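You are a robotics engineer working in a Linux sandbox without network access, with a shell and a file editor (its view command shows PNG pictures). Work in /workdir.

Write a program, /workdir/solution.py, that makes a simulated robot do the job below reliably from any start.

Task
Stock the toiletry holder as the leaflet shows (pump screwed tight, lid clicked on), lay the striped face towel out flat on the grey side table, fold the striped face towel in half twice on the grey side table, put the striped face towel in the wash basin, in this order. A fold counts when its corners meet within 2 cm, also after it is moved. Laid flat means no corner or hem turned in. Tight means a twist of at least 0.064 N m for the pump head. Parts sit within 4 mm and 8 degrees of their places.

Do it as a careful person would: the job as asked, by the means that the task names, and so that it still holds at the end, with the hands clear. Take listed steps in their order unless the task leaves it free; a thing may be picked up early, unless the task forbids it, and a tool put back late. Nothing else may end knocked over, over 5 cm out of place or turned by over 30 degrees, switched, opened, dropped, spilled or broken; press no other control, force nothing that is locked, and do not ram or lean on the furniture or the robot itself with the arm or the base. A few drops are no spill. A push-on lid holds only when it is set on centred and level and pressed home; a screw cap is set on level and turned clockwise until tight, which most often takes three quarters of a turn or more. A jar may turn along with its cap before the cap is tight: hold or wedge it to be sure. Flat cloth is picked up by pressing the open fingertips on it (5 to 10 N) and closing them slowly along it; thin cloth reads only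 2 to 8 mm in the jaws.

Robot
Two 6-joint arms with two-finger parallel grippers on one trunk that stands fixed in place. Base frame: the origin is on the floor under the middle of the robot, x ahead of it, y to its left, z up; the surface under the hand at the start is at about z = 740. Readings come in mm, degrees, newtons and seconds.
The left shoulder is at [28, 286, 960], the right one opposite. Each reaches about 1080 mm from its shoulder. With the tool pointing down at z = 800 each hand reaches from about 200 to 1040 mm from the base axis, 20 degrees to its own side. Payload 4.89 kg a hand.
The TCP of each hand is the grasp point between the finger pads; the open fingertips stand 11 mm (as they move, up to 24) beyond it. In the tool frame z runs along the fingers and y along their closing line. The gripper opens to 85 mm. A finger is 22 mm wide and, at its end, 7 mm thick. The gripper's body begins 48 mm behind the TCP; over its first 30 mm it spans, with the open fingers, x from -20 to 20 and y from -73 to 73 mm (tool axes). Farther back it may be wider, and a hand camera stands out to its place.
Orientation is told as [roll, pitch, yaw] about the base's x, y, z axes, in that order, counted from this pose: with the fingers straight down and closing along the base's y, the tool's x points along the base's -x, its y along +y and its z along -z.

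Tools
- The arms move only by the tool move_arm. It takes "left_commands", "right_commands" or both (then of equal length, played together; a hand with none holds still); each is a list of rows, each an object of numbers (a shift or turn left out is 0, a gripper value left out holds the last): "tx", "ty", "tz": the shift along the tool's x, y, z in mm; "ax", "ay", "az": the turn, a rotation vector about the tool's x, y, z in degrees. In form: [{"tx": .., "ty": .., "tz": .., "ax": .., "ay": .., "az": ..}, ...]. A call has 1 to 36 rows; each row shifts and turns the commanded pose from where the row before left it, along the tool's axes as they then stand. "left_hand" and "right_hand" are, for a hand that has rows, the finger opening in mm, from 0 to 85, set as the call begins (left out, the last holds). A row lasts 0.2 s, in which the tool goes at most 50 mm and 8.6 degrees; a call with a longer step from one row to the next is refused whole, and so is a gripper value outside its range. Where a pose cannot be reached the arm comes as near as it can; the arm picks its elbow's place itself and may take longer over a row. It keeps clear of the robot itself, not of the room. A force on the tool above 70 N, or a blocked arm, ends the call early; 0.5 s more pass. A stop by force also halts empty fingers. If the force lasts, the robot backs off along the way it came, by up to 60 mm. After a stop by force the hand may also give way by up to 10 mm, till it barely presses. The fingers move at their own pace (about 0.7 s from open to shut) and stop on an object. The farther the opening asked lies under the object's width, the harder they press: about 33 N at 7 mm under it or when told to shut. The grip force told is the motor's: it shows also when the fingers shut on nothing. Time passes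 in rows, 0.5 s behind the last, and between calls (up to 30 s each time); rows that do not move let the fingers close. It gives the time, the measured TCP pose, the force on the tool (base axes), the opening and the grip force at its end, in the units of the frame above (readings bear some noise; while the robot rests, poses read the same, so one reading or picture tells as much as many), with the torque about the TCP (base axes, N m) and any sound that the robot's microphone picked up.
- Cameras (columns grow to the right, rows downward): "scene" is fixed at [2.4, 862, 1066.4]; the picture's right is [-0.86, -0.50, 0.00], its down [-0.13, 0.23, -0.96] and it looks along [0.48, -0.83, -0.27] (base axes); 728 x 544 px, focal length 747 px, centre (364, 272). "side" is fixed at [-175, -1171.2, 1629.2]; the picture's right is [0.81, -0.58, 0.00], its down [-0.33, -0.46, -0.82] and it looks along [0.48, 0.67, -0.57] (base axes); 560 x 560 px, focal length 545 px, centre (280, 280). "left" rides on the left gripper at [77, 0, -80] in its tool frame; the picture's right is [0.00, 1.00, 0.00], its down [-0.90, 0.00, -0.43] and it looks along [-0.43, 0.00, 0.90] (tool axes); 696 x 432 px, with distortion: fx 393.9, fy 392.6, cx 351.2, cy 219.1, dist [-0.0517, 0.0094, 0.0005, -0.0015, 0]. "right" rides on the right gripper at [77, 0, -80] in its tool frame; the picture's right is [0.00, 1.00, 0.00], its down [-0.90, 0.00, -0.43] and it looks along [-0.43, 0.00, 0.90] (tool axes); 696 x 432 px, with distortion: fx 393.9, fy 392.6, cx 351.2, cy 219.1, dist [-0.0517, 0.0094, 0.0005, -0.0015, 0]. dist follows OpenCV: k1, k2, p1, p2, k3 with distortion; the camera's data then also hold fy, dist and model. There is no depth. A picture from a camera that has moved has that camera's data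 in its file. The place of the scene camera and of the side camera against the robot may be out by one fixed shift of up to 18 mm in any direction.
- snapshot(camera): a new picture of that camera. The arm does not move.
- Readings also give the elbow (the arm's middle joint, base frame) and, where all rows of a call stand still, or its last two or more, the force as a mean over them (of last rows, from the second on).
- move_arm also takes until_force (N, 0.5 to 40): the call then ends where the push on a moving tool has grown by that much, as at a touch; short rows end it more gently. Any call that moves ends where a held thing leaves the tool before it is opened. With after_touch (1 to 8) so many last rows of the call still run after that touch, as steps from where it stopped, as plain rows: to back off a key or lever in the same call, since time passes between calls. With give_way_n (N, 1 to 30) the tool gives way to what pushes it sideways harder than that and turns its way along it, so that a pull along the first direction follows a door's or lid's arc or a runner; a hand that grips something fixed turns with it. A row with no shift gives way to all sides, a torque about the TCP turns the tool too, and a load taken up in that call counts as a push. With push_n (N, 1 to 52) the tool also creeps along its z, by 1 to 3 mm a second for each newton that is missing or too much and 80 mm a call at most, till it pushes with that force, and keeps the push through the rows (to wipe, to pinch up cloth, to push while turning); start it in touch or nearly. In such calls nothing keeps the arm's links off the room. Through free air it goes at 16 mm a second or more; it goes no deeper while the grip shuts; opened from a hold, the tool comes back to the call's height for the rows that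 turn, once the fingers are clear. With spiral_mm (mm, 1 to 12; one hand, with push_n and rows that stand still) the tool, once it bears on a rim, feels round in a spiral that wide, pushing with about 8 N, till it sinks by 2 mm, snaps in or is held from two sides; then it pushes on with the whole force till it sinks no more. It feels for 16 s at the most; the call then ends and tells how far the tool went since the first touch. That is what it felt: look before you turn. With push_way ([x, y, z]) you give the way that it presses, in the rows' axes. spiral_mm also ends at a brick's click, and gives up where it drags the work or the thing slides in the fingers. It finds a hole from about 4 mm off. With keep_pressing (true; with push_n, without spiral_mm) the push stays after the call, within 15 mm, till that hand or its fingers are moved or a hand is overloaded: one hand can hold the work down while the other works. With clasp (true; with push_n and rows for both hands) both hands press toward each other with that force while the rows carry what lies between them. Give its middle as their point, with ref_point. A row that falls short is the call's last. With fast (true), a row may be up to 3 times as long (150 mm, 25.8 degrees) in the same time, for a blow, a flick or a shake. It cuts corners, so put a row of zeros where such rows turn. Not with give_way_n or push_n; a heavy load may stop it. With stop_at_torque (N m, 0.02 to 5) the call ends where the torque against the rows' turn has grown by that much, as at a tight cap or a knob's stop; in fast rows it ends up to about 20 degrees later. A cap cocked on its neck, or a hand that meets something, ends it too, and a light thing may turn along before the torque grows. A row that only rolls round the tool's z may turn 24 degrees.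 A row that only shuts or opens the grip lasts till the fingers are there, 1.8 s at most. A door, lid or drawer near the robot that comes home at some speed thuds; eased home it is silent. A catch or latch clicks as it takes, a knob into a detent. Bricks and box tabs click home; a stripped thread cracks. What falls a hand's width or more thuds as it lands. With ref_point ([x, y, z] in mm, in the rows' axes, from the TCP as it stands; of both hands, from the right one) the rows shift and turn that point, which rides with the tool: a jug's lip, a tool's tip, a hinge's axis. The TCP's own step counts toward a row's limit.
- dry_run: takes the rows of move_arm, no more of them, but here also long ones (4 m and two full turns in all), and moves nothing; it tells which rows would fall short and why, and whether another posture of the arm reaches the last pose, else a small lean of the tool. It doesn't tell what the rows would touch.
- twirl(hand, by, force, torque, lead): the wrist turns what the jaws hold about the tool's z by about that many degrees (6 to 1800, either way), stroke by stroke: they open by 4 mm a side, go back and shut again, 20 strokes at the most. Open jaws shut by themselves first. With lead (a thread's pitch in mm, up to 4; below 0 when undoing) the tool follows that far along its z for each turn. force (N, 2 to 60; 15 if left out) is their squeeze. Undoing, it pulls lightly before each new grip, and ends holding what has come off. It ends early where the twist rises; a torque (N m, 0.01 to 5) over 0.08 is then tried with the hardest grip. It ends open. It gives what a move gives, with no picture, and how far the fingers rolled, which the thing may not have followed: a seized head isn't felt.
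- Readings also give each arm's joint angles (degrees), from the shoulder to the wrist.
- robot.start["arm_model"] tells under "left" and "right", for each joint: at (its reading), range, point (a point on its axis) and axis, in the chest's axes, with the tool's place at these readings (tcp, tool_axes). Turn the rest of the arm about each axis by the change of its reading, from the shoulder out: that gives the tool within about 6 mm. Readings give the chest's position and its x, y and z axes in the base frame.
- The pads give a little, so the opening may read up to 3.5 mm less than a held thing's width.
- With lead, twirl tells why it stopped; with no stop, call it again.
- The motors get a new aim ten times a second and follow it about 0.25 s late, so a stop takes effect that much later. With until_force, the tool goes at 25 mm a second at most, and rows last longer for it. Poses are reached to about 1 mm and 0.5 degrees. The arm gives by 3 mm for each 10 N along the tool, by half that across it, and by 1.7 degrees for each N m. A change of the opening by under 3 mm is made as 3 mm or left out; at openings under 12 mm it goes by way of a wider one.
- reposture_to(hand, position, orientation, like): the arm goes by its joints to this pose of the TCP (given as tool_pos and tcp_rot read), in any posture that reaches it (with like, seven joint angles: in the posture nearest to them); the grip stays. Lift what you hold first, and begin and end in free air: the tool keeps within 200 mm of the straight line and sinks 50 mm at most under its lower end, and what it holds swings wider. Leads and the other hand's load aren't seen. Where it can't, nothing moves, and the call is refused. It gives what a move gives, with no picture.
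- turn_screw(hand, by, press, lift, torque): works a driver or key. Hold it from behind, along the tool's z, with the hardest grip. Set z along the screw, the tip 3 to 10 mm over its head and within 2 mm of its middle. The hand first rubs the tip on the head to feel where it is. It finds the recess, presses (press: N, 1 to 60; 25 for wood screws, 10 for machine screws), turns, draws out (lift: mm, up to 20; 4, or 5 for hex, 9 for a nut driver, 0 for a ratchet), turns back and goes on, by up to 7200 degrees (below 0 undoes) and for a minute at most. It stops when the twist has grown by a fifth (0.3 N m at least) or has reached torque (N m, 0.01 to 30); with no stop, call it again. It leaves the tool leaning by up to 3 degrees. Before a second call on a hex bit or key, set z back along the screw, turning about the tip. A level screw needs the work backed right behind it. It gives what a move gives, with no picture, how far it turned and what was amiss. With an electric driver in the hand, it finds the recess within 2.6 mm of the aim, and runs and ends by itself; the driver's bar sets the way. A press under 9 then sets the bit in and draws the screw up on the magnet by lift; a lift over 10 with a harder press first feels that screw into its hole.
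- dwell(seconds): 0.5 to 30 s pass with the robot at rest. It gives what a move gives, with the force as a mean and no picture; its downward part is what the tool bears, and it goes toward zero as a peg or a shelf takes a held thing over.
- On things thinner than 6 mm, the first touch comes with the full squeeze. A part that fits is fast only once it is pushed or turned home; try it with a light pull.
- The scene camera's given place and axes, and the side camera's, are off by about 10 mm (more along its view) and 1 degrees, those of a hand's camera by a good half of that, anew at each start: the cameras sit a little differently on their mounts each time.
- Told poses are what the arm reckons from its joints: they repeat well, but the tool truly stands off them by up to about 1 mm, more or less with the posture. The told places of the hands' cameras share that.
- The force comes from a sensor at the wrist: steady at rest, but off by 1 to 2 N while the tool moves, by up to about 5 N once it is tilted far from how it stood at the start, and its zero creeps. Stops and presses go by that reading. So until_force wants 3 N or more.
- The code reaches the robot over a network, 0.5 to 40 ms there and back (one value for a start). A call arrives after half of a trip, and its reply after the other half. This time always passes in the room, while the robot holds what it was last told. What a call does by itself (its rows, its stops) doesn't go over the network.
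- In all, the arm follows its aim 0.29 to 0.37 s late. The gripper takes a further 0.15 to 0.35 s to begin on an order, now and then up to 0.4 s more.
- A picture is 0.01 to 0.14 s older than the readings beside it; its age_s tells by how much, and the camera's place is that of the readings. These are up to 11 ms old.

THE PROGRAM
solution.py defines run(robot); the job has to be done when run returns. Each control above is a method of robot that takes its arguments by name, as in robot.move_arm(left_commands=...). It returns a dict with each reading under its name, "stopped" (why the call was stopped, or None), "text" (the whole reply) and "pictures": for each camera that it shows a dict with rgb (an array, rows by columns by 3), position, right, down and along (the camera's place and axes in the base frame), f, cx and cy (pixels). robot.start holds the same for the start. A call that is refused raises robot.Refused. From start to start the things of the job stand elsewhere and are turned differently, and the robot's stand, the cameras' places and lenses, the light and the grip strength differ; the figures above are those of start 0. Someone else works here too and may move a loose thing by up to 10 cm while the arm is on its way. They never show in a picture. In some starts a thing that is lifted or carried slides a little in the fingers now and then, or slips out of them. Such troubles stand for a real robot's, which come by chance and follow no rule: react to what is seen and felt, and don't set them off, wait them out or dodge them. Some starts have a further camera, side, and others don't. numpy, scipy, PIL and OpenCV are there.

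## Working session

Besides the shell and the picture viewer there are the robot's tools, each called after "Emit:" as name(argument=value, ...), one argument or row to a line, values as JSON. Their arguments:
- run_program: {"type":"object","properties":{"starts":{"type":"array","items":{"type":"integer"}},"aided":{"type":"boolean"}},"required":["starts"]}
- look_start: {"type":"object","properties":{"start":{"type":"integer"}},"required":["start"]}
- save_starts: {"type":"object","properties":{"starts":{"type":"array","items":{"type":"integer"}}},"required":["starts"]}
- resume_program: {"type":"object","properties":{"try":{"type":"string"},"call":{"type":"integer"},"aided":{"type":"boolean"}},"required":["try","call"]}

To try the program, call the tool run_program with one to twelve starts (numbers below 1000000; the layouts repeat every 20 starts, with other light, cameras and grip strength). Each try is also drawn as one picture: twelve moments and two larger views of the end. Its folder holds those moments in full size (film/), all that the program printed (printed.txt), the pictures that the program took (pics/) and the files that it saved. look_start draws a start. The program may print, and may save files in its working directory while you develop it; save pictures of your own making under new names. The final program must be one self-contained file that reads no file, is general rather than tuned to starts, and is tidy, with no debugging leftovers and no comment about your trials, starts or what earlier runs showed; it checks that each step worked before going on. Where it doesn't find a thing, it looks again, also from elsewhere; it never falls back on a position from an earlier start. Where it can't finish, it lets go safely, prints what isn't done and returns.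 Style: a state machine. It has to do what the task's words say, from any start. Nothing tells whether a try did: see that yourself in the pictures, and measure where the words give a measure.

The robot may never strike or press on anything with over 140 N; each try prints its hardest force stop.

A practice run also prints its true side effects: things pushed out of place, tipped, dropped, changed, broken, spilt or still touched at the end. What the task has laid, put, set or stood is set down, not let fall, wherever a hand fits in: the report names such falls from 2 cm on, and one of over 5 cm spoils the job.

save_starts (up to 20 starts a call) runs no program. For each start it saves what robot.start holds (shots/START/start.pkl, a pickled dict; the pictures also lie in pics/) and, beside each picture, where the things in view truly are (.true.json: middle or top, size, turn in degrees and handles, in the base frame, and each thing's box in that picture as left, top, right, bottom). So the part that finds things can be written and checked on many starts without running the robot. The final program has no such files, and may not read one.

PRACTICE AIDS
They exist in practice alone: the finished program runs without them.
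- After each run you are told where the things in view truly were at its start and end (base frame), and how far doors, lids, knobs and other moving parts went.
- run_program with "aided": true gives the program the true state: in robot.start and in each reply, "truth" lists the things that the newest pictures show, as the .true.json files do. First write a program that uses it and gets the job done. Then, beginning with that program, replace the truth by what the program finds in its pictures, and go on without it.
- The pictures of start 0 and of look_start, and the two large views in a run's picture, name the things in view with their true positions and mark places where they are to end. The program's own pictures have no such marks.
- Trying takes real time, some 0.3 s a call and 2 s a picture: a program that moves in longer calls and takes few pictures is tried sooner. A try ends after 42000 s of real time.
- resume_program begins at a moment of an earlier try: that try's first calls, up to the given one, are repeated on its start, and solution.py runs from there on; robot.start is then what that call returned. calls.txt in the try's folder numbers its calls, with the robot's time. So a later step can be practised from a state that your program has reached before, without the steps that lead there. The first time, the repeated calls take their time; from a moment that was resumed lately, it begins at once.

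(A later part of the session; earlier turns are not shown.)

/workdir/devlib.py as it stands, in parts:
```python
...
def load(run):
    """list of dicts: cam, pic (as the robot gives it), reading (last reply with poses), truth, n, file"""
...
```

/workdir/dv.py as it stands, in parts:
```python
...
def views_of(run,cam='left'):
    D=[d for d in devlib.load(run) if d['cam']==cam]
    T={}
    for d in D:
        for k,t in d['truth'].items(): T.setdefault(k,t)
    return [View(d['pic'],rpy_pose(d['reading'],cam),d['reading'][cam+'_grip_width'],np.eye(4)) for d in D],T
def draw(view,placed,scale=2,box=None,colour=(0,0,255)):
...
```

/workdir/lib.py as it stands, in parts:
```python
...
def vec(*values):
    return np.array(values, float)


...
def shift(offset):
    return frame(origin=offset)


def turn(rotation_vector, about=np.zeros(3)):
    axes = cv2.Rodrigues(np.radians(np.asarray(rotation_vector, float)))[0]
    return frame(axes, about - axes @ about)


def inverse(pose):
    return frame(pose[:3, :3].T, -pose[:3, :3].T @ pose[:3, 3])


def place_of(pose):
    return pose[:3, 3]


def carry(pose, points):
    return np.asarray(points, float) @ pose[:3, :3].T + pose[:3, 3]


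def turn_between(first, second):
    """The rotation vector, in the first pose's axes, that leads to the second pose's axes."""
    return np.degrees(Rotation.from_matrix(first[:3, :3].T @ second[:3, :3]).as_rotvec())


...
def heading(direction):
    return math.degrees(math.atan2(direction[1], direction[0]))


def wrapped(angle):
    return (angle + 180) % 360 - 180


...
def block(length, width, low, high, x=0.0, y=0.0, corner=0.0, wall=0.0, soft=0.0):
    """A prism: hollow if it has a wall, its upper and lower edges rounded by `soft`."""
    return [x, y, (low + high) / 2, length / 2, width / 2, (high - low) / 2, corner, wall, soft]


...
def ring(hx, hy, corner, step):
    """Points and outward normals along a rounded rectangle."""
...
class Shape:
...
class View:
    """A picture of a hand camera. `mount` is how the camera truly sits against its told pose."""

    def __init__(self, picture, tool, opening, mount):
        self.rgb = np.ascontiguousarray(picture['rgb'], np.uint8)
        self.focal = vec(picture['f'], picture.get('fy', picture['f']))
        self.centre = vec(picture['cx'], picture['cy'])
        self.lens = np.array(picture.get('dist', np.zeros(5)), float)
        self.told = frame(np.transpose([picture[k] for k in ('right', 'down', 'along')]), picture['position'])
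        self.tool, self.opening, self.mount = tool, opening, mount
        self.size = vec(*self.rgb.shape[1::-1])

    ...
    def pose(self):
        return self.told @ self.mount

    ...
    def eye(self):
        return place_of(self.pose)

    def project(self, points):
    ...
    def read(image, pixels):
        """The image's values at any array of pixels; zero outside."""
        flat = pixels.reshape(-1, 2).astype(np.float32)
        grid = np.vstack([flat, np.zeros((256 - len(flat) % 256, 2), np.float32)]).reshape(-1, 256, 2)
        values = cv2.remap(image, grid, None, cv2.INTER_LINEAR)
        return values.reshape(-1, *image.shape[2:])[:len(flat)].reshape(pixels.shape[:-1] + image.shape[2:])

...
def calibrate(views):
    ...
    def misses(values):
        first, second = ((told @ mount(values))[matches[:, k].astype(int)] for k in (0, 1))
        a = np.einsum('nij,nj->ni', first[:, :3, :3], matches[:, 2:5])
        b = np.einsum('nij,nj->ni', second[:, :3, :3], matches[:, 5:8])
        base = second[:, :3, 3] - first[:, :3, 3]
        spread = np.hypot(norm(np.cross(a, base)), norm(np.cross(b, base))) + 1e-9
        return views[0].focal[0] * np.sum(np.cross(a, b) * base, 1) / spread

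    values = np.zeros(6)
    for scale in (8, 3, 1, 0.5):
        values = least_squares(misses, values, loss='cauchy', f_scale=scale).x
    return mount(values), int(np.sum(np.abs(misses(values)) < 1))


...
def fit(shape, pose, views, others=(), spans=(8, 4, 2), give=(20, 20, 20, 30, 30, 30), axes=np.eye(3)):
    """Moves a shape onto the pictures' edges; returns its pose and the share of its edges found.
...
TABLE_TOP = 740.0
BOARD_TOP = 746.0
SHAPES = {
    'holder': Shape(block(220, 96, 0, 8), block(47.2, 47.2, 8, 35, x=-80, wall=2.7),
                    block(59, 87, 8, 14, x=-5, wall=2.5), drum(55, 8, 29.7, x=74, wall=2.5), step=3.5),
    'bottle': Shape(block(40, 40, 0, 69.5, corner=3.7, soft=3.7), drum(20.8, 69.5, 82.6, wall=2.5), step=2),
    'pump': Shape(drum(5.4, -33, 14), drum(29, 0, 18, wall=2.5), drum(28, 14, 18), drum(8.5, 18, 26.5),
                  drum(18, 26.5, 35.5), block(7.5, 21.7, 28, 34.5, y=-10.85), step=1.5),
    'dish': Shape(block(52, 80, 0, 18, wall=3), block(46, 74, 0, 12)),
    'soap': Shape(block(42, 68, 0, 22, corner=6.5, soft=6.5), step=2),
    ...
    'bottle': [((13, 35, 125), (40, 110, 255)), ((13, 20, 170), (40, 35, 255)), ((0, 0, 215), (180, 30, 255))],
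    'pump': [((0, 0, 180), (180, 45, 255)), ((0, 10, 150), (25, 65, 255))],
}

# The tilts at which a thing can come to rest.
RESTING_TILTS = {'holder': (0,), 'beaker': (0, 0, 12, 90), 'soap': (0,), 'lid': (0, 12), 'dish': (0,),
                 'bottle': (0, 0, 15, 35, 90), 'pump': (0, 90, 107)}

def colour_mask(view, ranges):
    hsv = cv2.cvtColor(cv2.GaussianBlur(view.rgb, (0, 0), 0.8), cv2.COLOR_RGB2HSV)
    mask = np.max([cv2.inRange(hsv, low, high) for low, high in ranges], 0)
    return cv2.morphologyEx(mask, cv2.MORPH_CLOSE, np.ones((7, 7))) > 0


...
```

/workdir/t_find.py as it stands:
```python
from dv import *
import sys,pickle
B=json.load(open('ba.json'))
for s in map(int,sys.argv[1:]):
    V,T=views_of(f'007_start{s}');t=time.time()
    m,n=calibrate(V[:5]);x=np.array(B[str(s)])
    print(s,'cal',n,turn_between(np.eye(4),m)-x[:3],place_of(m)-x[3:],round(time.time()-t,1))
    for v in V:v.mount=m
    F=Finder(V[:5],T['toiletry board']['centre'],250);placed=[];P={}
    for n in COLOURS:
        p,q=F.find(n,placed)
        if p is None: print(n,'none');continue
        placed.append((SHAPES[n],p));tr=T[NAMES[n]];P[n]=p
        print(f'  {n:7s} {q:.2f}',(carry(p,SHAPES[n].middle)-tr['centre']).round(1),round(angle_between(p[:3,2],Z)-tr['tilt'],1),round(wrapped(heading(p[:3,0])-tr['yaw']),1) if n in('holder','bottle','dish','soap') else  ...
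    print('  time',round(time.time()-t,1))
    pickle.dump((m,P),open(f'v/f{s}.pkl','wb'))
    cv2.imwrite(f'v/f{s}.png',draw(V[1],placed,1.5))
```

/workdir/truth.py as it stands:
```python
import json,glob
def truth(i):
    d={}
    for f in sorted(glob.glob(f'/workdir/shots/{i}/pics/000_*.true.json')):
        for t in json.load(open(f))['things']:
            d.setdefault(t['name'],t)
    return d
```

View /workdir/v/a.png

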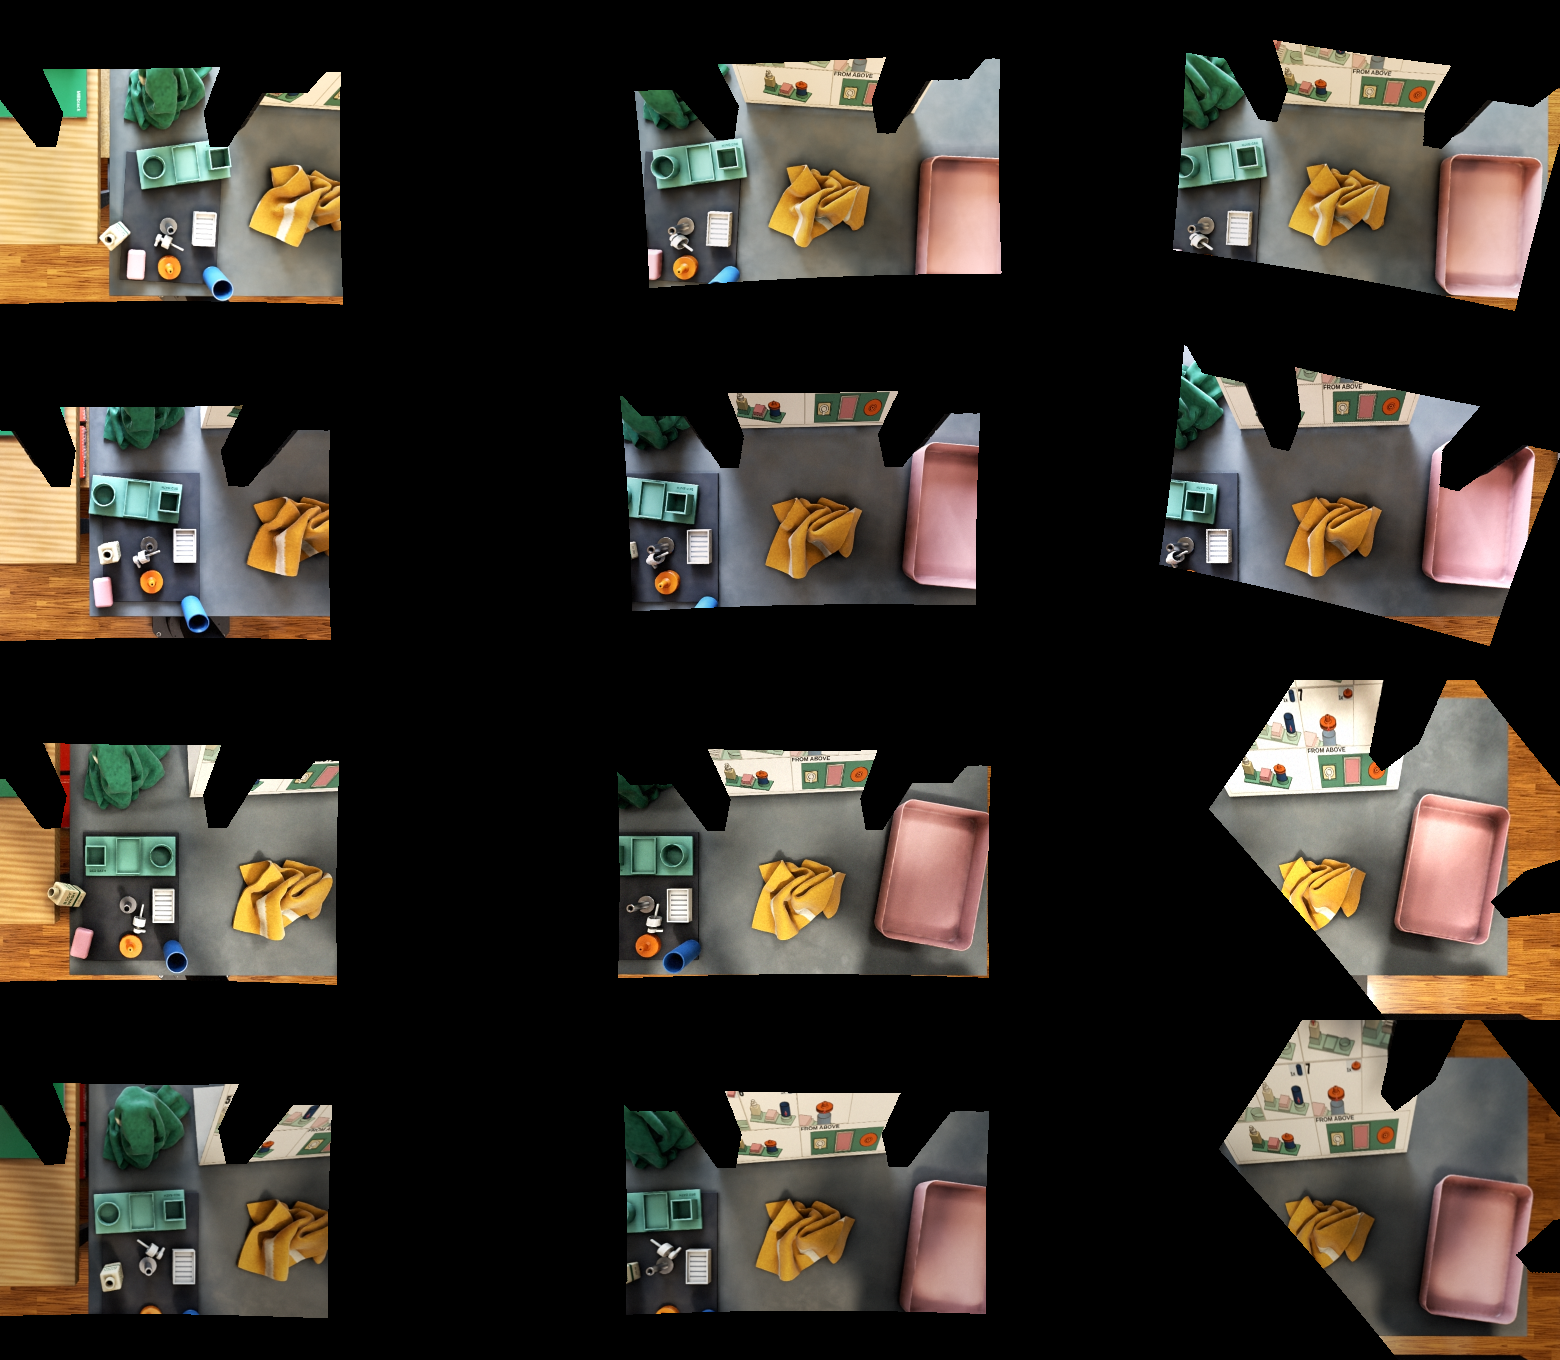

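```bash
cd /workdir; python3 - <<'E'
s=open('/workdir/prog/20_vision.py').read()
s=s.replace('''    """A picture of a hand camera. `mount` is how the camera truly sits against its told pose."""

    def __init__(self, picture, tool, opening, mount):''','''    """A hand camera's picture. `mount` is the camera's true pose, in its told axes, from the TCP."""

    def __init__(self, picture, tool, opening, mount=None):''')
s=s.replace("""for k in ('right', 'down', 'along')]), picture['position'])
        self.tool, self.opening, self.mount = tool, opening, mount
""","""for k in ('right', 'down', 'along')]), place_of(tool))
        self.mount = shift(carry(inverse(self.told), picture['position'])) if mount is None else mount
        self.tool, self.opening = tool, opening
""")
s=s.replace("    values = np.zeros(6)\n    for scale","    values = vec(0, 0, 0, *place_of(views[0].mount))\n    for scale")
open('/workdir/prog/20_vision.py','w').write(s)
s=open('/workdir/prog/25_parts.py').read()
s=s.replace("    'pump': [((0, 0, 180)","    'stand': [((0, 0, 95), (180, 70, 255))],\n    'pump': [((0, 0, 180)")
s=s.replace("'dish': (0,),\n","'dish': (0,), 'stand': (0,),\n")
s=s.replace("    'stand': [((0, 0, 95), (180, 70, 255))],\n    'pump': [((0, 0, 180), (180, 45, 255)), ((0, 10, 150), (25, 65, 255))],\n","    'pump': [((0, 0, 180), (180, 45, 255)), ((0, 10, 150), (25, 65, 255))],\n    'stand': [((0, 0, 95), (180, 70, 255))],\n")
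open('/workdir/prog/25_parts.py','w').write(s)
s=open('/workdir/dv.py').read()
s=s.replace("_grip_width'],np.eye(4))","_grip_width'])")
open('/workdir/dv.py','w').write(s)
s=open('/workdir/t_find.py').read()
s=s.replace("turn_between(np.eye(4),m)-x[:3],place_of(m)-x[3:]","turn_between(np.eye(4),m),place_of(m)")
open('/workdir/t_find.py','w').write(s)
E
cat prog/*.py > lib.py
export OMP_NUM_THREADS=1 OPENBLAS_NUM_THREADS=1; python3 t_find.py 0 3 4 6 7 8 > o1.txt 2>&1 & python3 t_find.py 9 10 13 14 18 19 >o2.txt 2>&1; wait; cat o1.txt o2.txt | grep -E "cal|stand|lid|time|Err"
```

```text
0 cal 329 [ 0.26 -0.7  -0.33] [  -4.36  -34.62 -107.41] 0.5
  lid     0.64 [ 0.9 -0.4  0.2] 0.5 
  stand   0.69 [ 0.3  0.2 -0.1] 0.5 
  time 6.9
3 cal 366 [-0.47  0.18  0.32] [  -2.56  -34.28 -113.59] 0.5
  lid     0.69 [0.1 0.4 0.4] 0.5 
  stand   0.12 [ 238.4 -150.5  -14.1] 33.4 
  time 6.2
4 cal 243 [0.57 0.08 0.36] [  -3.85  -38.48 -108.67] 0.4
  lid     0.73 [1.4 0.1 0.5] 0.4 
  stand   0.71 [1.2 0.3 0.8] 0.2 
  time 5.0
6 cal 329 [-0.81  0.17 -0.26] [   3.43  -28.04 -115.25] 0.5
  lid     0.69 [ 0.5 -0.7 -0.5] -1.2 
  stand   0.62 [ 1.5 -0.2  0.8] 0.1 
  time 5.3
7 cal 299 [ 0.05  0.35 -0.34] [   6.25  -33.12 -104.49] 0.5
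  lid     0.69 [-0.2 -0.5  0.3] 0.5 
  stand   0.14 [ -0.7 124.3 -15.5] 11.1 
  time 6.9
8 cal 324 [-0.05  0.21 -0.13] [  -3.73  -32.22 -103.41] 0.5
  lid     0.69 [ 0.  -1.   0.4] 0.6 
  stand   0.10 [ -59.3 -146.4   -0.6] 10.1 
  time 6.2
9 cal 357 [ 0.67 -0.13 -0.05] [   0.23  -36.07 -106.38] 0.5
  lid     0.71 [0.1 0.7 0.4] 1.4 
  stand   0.67 [-0.2  0.7  0.3] 0.6 
  time 5.6
10 cal 211 [ 0.01 -0.23  0.32] [  0.04 -39.85 -94.66] 0.5
  lid     0.67 [-0.   0.4 -0.2] 0.5 
  stand   0.13 [-160.1  133.4  -17.6] 29.1 
  time 8.2
13 cal 238 [-0.09  0.26  0.35] [  -4.97  -34.8  -116.96] 0.5
  lid     0.67 [-0.4 -0.3 -0.2] 0.3 
  stand   0.68 [-0.  -0.3 -0.1] 0.3 
  time 5.9
14 cal 328 [-0.47  0.11  0.16] [  -4.77  -35.42 -108.75] 0.5
  lid     0.71 [-0.1 -0.8 -0.2] 0.4 
  stand   0.68 [-0.2 -0.6 -0. ] 0.3 
  time 5.3
18 cal 242 [-0.67  0.19  0.27] [   2.22  -35.43 -101.2 ] 0.4
  lid     0.70 [0.5 0.6 0.4] 0.2 
  stand   0.67 [0.3 0.1 0.6] 0.3 
  time 6.0
19 cal 282 [-0.41 -0.15 -0.16] [   1.35  -37.54 -113.61] 0.6
  lid     0.71 [ 0.3 -0.1 -0.4] -0.7 
  stand   0.65 [ 0.5 -0.2  0.1] 0.3 
  time 4.8
```

```bash
cd /workdir; python3 - <<'E'
s=open('/workdir/prog/25_parts.py').read()
s=s.replace("    'stand': [((0, 0, 95), (180, 70, 255))],\n","").replace(" 'stand': (0,),\n","\n")
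s=s.replace("step=2),\n}","step=2),\n    'board': Shape(block(320, 240, -6, 0), step=8),\n    'basin': Shape(block(320, 210, 0, 50, corner=30, wall=3), step=6),\n}")
open('/workdir/prog/25_parts.py','w').write(s)
E
cat > prog/30_table.py <<'E'

# ---------------------------------------------------------------------------------------------
# The table seen from above
# ---------------------------------------------------------------------------------------------

TABLE_SIZE = vec(690, 990)
LEAFLET_WIDTH = 420.0

GREY = [((0, 0, 25), (180, 80, 255))]
PINK = [((150, 35, 70), (180, 170, 255)), ((0, 35, 70), (8, 170, 255))]
GREEN = [((55, 120, 20), (92, 255, 170))]
YELLOW = [((13, 125, 60), (30, 255, 255))]

MAP_CELL = 2.5
MAP_POINTS = np.stack(np.meshgrid(np.arange(100, 1150, MAP_CELL), np.arange(-750, 750, MAP_CELL), [0.0],
                                  indexing='ij'), -1)[:, :, 0].astype(np.float32)


def map_of(views, height, feature):
    """The mean of a feature of the pictures over a level plane; NaN where no picture shows it."""
    total, count = 0.0, 0.0
    for view in views:
        pixels = view.project(MAP_POINTS + height * Z).astype(np.float32)
        seen = cv2.remap(view.clear, pixels, None, cv2.INTER_NEAREST)
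        total += seen * cv2.remap(feature(view).astype(np.float32), pixels, None, cv2.INTER_LINEAR)
        count += seen
    return np.where(count > 0, total / np.maximum(count, 1), np.nan).astype(np.float32)


def brightness(view):
    return 4 * np.log(view.rgb.max(2) + 10.0)


def coloured(ranges):
    return lambda view: colour_mask(view, ranges)


def within(pose, half_sizes):
    """The cells of the map that lie in a rectangle."""
    return np.all(np.abs(carry(inverse(pose), MAP_POINTS)[..., :2]) < half_sizes, -1)


def match_outline(plan, points, normals, yaws, allowed, height):
    """The pose at which the map is most often higher inside an outline than outside, and how often."""
    rows, columns = np.nonzero(allowed)
    margin = 260
    padded = np.pad(plan, margin, constant_values=np.nan)

    def window(offset):
        i, j = np.round(offset[:2] / MAP_CELL).astype(int) + margin
        return padded[rows.min() + i:rows.max() + i + 1, columns.min() + j:columns.max() + j + 1]

    best = (None, 0.0)
    for yaw in yaws:
        inner, outer = (carry(turn(yaw * Z), points + side * normals) for side in (-3.5, 3.5))
        score = sum(np.nan_to_num(np.clip(window(a) - window(b), -1, 1)) for a, b in zip(inner, outer))
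        score = cv2.GaussianBlur(score, (3, 3), 0)[rows - rows.min(), columns - columns.min()] / len(points)
        k = score.argmax()
        if score[k] > best[1]:
            best = (shift(MAP_POINTS[rows[k], columns[k]] + height * Z) @ turn(yaw * Z), score[k])
    return best


def find_table(views):
    plan = map_of(views, TABLE_TOP, coloured(GREY))
    return match_outline(plan, *ring(*TABLE_SIZE / 2, 0, 12), [0], within(shift((630, 0, 0)), (250, 300)), TABLE_TOP)


def find_board(views, table):
    plan = -map_of(views, BOARD_TOP, brightness)
    pose, score = match_outline(plan, *ring(160, 120, 0, 20), range(-30, 31, 2),
                                within(table @ shift((-100, 300, 0)), (170, 170)), BOARD_TOP)
    return pose, score


def find_stand(views, board, others):
    plan = map_of(views, BOARD_TOP + 4, brightness)
    allowed = within(board, (140, 100))
    for shape, pose in others:
        if shape is not SHAPES['pump']:
            allowed &= ~within(pose, shape.high[:2] + 12)
    pose, _ = match_outline(plan, *ring(21, 21, 21, 4), [0], allowed, BOARD_TOP)
    return fit(SHAPES['stand'], pose, views, others, give=(0.1, 0.1, 0.1, 10, 10, 1))


def find_basin(views, table):
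    plan = map_of(views, TABLE_TOP + 50, coloured(PINK))
    pose, _ = match_outline(plan, *ring(160, 105, 30, 20), range(-39, 40, 3),
                            within(table @ shift((-50, -320, 0)), (250, 200)), TABLE_TOP)
    if pose is None:
        return None, 0.0
    return fit(SHAPES['basin'], pose, views, spans=(12, 6, 3, 2), give=(0.05, 0.05, 10, 30, 30, 0.3))


def find_leaflet(views, table):
    """The middle of the leaflet's foot; it leans back along this pose's x."""
    plan = map_of(views, TABLE_TOP, brightness)
    half = LEAFLET_WIDTH / 2
    points = [(0, y, 0) for y in np.arange(-half + 5, half, 10)] + [(x, y, 0) for x in (8, 16, 24) for y in (-half, half)]
    normals = [-X if x == 0 else np.sign(y) * Y for x, y, _ in points]
    return match_outline(plan, np.array(points), np.array(normals), range(-20, 21),
                         within(table @ shift((120, 0, 0)), (200, 140)), TABLE_TOP)


def find_heap(views, table, ranges):
    """The middle and the radius of the largest heap of cloth of a colour on the table."""
    mask = (map_of(views, TABLE_TOP + 15, coloured(ranges)) > 0.6) & within(table, TABLE_SIZE / 2 - 10)
    count, labels, stats, _ = cv2.connectedComponentsWithStats(cv2.erode(mask.astype(np.uint8), np.ones((5, 5))))
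    if count < 2 or stats[1:, cv2.CC_STAT_AREA].max() < 600:
        return None
    points = MAP_POINTS[labels == 1 + stats[1:, cv2.CC_STAT_AREA].argmax()]
    (x, y), radius = cv2.minEnclosingCircle(np.ascontiguousarray(points[:, :2]))
    return vec(x, y, TABLE_TOP), radius

E
cat prog/*.py > lib.py
cat > t_table.py <<'E'
from dv import *
import sys,pickle
from truth import truth
for s in map(int,sys.argv[1:]):
    V,_=views_of(f'007_start{s}');T=truth(s);m,P=pickle.load(open(f'v/f{s}.pkl','rb'));P.pop('stand',0)
    for v in V:v.mount=m
    t=time.time();W=[V[0],V[-3],V[-2]]
    def sh(n,r,key,yo=90): print(f' {n} {r[1]:.2f}',(place_of(r[0])-T[key].get('centre',T[key].get('top')))[:2].round(0),round(wrapped(heading(r[0][:3,0])-T[key]['yaw']-yo),1),end='')
    print(s,end='');tb=find_table(V[:5]+W[1:]);sh('table',tb,'grey side table');tb=tb[0]
    b=find_board(V[:5],tb);sh('board',b,'toiletry board')
    st=find_stand(V[:5],b[0],[(SHAPES[k],p) for k,p in P.items()]);sh('stand',st,'pump stand')
    ba=find_basin(W[1:],tb);sh('basin',ba,'wash basin')
    sh('leaf',find_leaflet(W,tb),'bed bath leaflet')
    for c in (GREEN,YELLOW):
        h=find_heap(W,tb,c);print('',h and (h[0]-place_of(tb))[:2].round(0),h and round(h[1]),end='')
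    print('',round(time.time()-t,1))
    if s==7: cv2.imwrite('v/a.png',draw(V[-2],[(SHAPES['basin'],ba[0])],2))
E
export OMP_NUM_THREADS=1 OPENBLAS_NUM_THREADS=1; python3 t_table.py 0 3 4 6 7 8 > o1.txt 2>&1 & python3 t_table.py 9 10 13 14 18 19 >o2.txt 2>&1; wait; cat o1.txt o2.txt
```

```text
0 table 0.22 [-2.  0.] 0.0 board 0.60 [-3.  0.] -1.0 stand 0.67 [0. 0.] 3.0 basin 0.21 [-0. 13.] 0.5 leaf 0.85 [-96.  12.] 0.0 [159. 366.] 94 [-121.   22.] 123 1.5
3 table 0.25 [-2.  5.] 0.0 board 0.58 [-0. -0.] -1.0 stand 0.64 [0. 0.] 1.0 basin 0.22 [ 0. 25.] 0.1 leaf 0.89 [-94.   2.] -1.0 [160. 366.] 96 [-101.   23.] 124 1.3
4 table 0.22 [-2.  5.] 0.0 board 0.65 [0. 0.] 0.0 stand 0.71 [1. 0.] 0.0 basin 0.15 [ 2. 21.] 3.1 leaf 0.70 [-94.  40.] 0.0 [117. 379.] 70 [-131.  -14.] 122 1.3
6 table 0.31 [0. 0.] 0.0 board 0.71 [0. 0.] 0.0 stand 0.10 [-69.   0.] -0.0 basin 0.31 [ 2. -1.] -0.0 leaf 0.98 [-92. -18.] 0.0 [134. 363.] 90 [-145.   11.] 127 1.4
7 table 0.26 [-2.  5.] 0.0 board 0.56 [-2. -2.] 0.0 stand 0.09 [-35.  16.] -0.0 basin 0.20 [ 3. 23.] -0.2 leaf 0.85 [-94.  -3.] 0.0 [166. 361.] 107 [-148.  -16.] 125 1.4
8 table 0.33 [-2.  2.] 0.0 board 0.78 [-0. -2.] 0.0 stand 0.66 [-0. -1.] -2.0 basin 0.19 [-2.  3.] -1.4 leaf 0.84 [-94.  -4.] 0.0 [170. 365.] 108 [-141.    4.] 126 1.3
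9 table 0.32 [-5. -2.] 0.0 board 0.64 [-2. -1.] 0.0 stand 0.66 [-0.  1.] -2.0 basin 0.28 [-1.  3.] -1.1 leaf 0.88 [-95. -10.] 0.0 [126. 368.] 88 [-115.  -22.] 128 1.4
10 table 0.34 [-2.  0.] 0.0 board 0.70 [ 2. -1.] -1.0 stand 0.73 [1. 0.] 1.0 basin 0.35 [-1. -3.] 0.3 leaf 0.90 [-95.  -2.] 0.0 [169. 372.] 99 [-104.   39.] 127 1.3
13 table 0.36 [-2.  0.] 0.0 board 0.74 [0. 0.] 0.0 stand 0.68 [-0. -0.] -0.0 basin 0.48 [-0. -1.] -0.2 leaf 0.90 [-96.  -8.] -1.0 [160. 354.] 112 [-158.  -25.] 123 1.3
14 table 0.35 [-2.  2.] 0.0 board 0.36 [88. 75.] 0.0 stand 0.67 [-0. -1.] 0.0 basin 0.37 [ 1. -0.] 0.0 leaf 0.90 [-94.  -6.] 0.0 [111. 384.] 65 [-141.  -18.] 127 1.3
18 table 0.34 [-2.  2.] 0.0 board 0.53 [-92.  -2.] 2.0 stand 0.67 [0. 0.] 0.0 basin 0.37 [-1. -2.] 0.1 leaf 0.94 [-94. -13.] 0.0 [163. 377.] 95 [-109.    7.] 124 1.3
19 table 0.32 [-2.  2.] 0.0 board 0.50 [0. 0.] 0.0 stand 0.09 [14. 39.] 0.0 basin 0.33 [-0.  0.] -0.7 leaf 0.89 [-94.   6.] -1.0 [167. 373.] 94 [-114.    8.] 126 1.4
```

View /workdir/v/a.png

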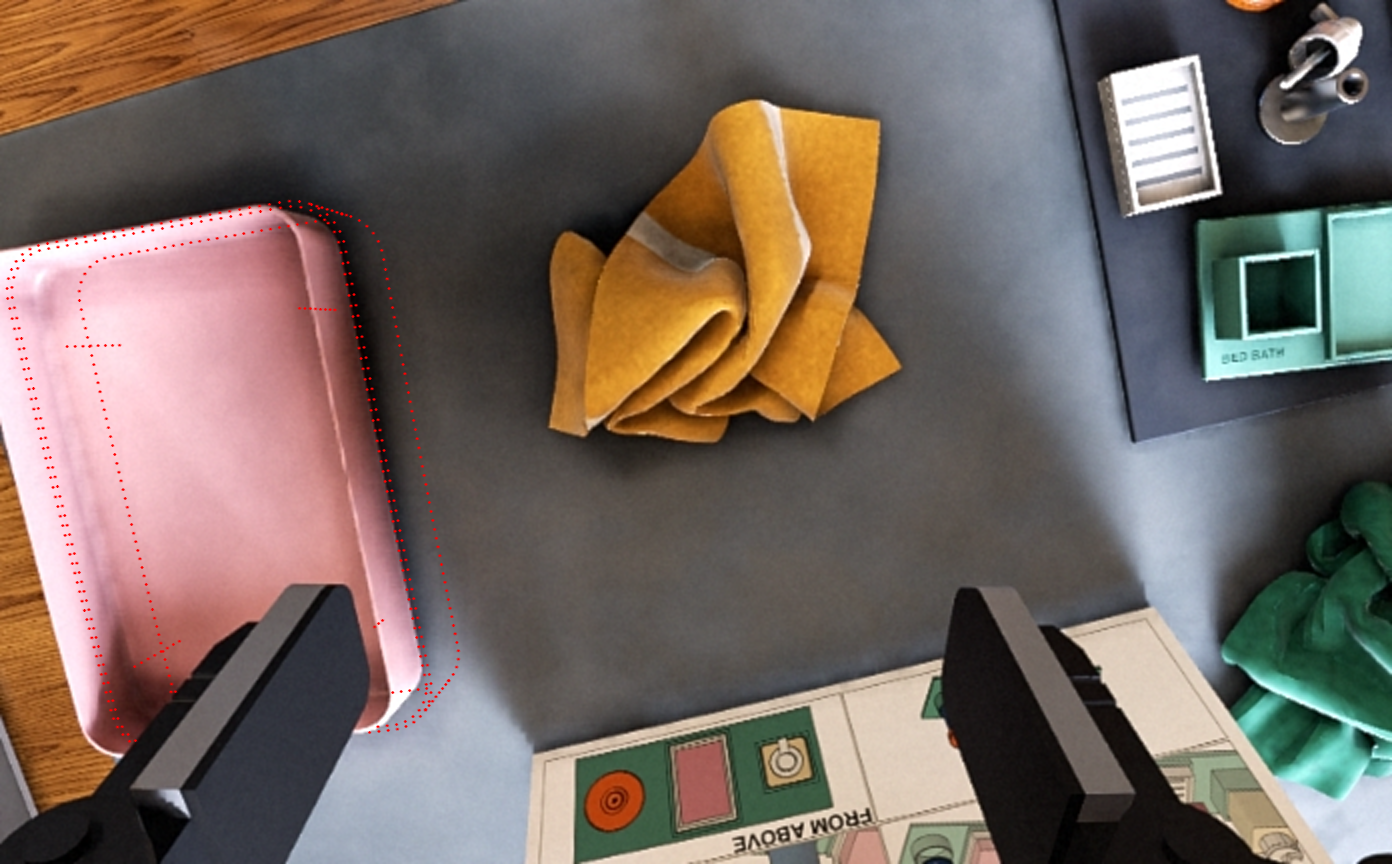

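```bash
cd /workdir; python3 - <<'E'
s=open('/workdir/prog/30_table.py').read()
a=s.index("def find_board");b=s.index("def find_leaflet")
s=s[:a]+'''def find_board(views, table):
    plan = -map_of(views, BOARD_TOP, brightness)
    plan[~(map_of(views, BOARD_TOP, coloured(DULL)) > 0.7) | ~within(table, TABLE_SIZE / 2 + 10)] = np.nan
    pose, score = match_outline(plan, *ring(160, 120, 0, 20), range(-30, 31, 2),
                                within(table @ shift((-100, 300, 0)), (170, 170)), BOARD_TOP)
    if pose is not None:
        pose, _ = fit(SHAPES['board'], pose, views, spans=(5, 3), give=(0.02, 0.02, 1, 3, 3, 0.1))
    return pose, score


def find_stand(views, board, others):
    """The pump's stand is part of the board."""
    return fit(SHAPES['stand'], board @ shift((-20, 6, 0)), views, others, give=(0.05, 0.05, 0.1, 10, 10, 0.5))


def find_basin(views, table):
    plan = map_of(views, TABLE_TOP + 50, coloured(PINK))
    pose, _ = match_outline(plan, *ring(160, 105, 30, 20), range(-39, 40, 3),
                            within(table @ shift((-50, -320, 0)), (250, 200)), TABLE_TOP)
    if pose is None:
        return None, 0.0
    return max((fit(SHAPES['basin'], pose @ shift((x, y, 0)), views, spans=(10, 5, 3, 2),
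                    give=(0.02, 0.02, 10, 30, 30, 0.2)) for x in (-12, 0, 12) for y in (-24, -12, 0, 12)),
               key=lambda result: result[1])


'''+s[b:]
s=s.replace("PINK =","DULL = [((0, 0, 0), (180, 100, 200))]\nPINK =")
open('/workdir/prog/30_table.py','w').write(s)
E
cat prog/*.py > lib.py
export OMP_NUM_THREADS=1 OPENBLAS_NUM_THREADS=1; python3 t_table.py 0 3 4 6 7 8 > o1.txt 2>&1 & python3 t_table.py 9 10 13 14 18 19 >o2.txt 2>&1; wait; cat o1.txt o2.txt | cut -c1-130; python3 -c "
import json
for l in list(open('runs/006_start2/log.jsonl'))[3:12:2]: d=json.loads(l);print(d['reply']['text'][:900]); print({k:v for k,v in d['args'].items() if 'commands' not in k})" | tail -22
```

```text
0 table 0.22 [-2.  0.] 0.0 board 0.56 [ 1. -1.] -0.3 stand 0.67 [0. 0.] -0.3 basin 0.32 [-0. -0.] 0.9 leaf 0.85 [-96.  12.] 0.0 [1
3 table 0.25 [-2.  5.] 0.0 board 0.52 [-0. -0.] -0.4 stand 0.64 [0. 0.] -0.4 basin 0.44 [1. 0.] -0.5 leaf 0.89 [-94.   2.] -1.0 [1
4 table 0.22 [-2.  5.] 0.0 board 0.57 [0. 0.] 0.1 stand 0.71 [1. 0.] 0.1 basin 0.45 [2. 3.] -0.5 leaf 0.70 [-94.  40.] 0.0 [117. 3
6 table 0.31 [0. 0.] 0.0 board 0.65 [ 1. -0.] 0.2 stand 0.62 [ 1. -0.] 0.2 basin 0.30 [ 2. -1.] -0.0 leaf 0.98 [-92. -18.] 0.0 [13
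7 table 0.26 [-2.  5.] 0.0 board 0.53 [-1. -1.] 0.0 stand 0.57 [ 0. -0.] 0.0 basin 0.30 [-15.  -2.] -0.1 leaf 0.85 [-94.  -3.] 0.0
8 table 0.33 [-2.  2.] 0.0 board 0.73 [-1. -1.] -0.1 stand 0.66 [-0. -1.] -0.1 basin 0.39 [ 1. -1.] 0.6 leaf 0.84 [-94.  -4.] 0.0 
9 table 0.32 [-5. -2.] 0.0 board 0.62 [-1.  0.] 0.3 stand 0.65 [-0.  1.] 0.3 basin 0.36 [-0.  1.] -0.1 leaf 0.88 [-95. -10.] 0.0 [
10 table 0.34 [-2.  0.] 0.0 board 0.63 [ 0. -0.] -0.2 stand 0.72 [1. 0.] -0.2 basin 0.41 [-1. -3.] -0.0 leaf 0.90 [-95.  -2.] 0.0 
13 table 0.36 [-2.  0.] 0.0 board 0.73 [ 0. -0.] -0.1 stand 0.68 [-0. -0.] -0.1 basin 0.48 [-0. -1.] -0.2 leaf 0.90 [-96.  -8.] -1
14 table 0.35 [-2.  2.] 0.0 board 0.32 [-2. -1.] 0.0 stand 0.67 [-0. -1.] 0.0 basin 0.38 [ 1. -0.] 0.0 leaf 0.90 [-94.  -6.] 0.0 [
18 table 0.34 [-2.  2.] 0.0 board 0.44 [-94.   0.] -0.0 stand 0.02 [-101.    6.] -0.0 basin 0.37 [-1. -2.] 0.1 leaf 0.94 [-94. -13
19 table 0.32 [-2.  2.] 0.0 board 0.41 [-2. -0.] -0.1 stand 0.66 [ 1. -0.] -0.1 basin 0.33 [-0.  0.] -0.7 leaf 0.89 [-94.   6.] -1
left_tcp_rot: [0.1, -0.1, 45.1]
left_ft_force: [-0.3, 0.0, -0.1]
left_moment: [-0.01, -0.05, -0.01]
left_grip_width: 24.1
left_grip_force: 0.0
left_joint angles: [21.8, -1.4, 0.0, 144.8, 143.4, 90.1, 66.8]
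left_elbow: [47.9, 417.2, 1385.0]
right_tool_pos: [310.9, -225.8, 828.2]
right_tcp_rot: [0.0, -0.1, -45.1]
right_ft_force: [-0.3, 0.6, -0.5]
right_moment: [-0.08, -0.03, -0.02]
right_grip_width: 24.4
right_grip_force: 0.0
right_joint angles: [12.8, -6.8, 0.0, 149.4, 142.8, 90.1, 58.0]
right_elbow: [9.8, -423.9, 1382.1]
left joints allow a turn about the tool's z of: [240.0, -100.0]
right joints allow a turn about the tool's z of: [110.0, -230.0]
chest position: [-0.2, -0.1, 960.2]
chest axes: [[1.0, 0.0, 0.0], [0.0, 1.0, 0.0], [0.0, 0.0, 1.0]]
{}
taken
{'camera': 'right'}
```

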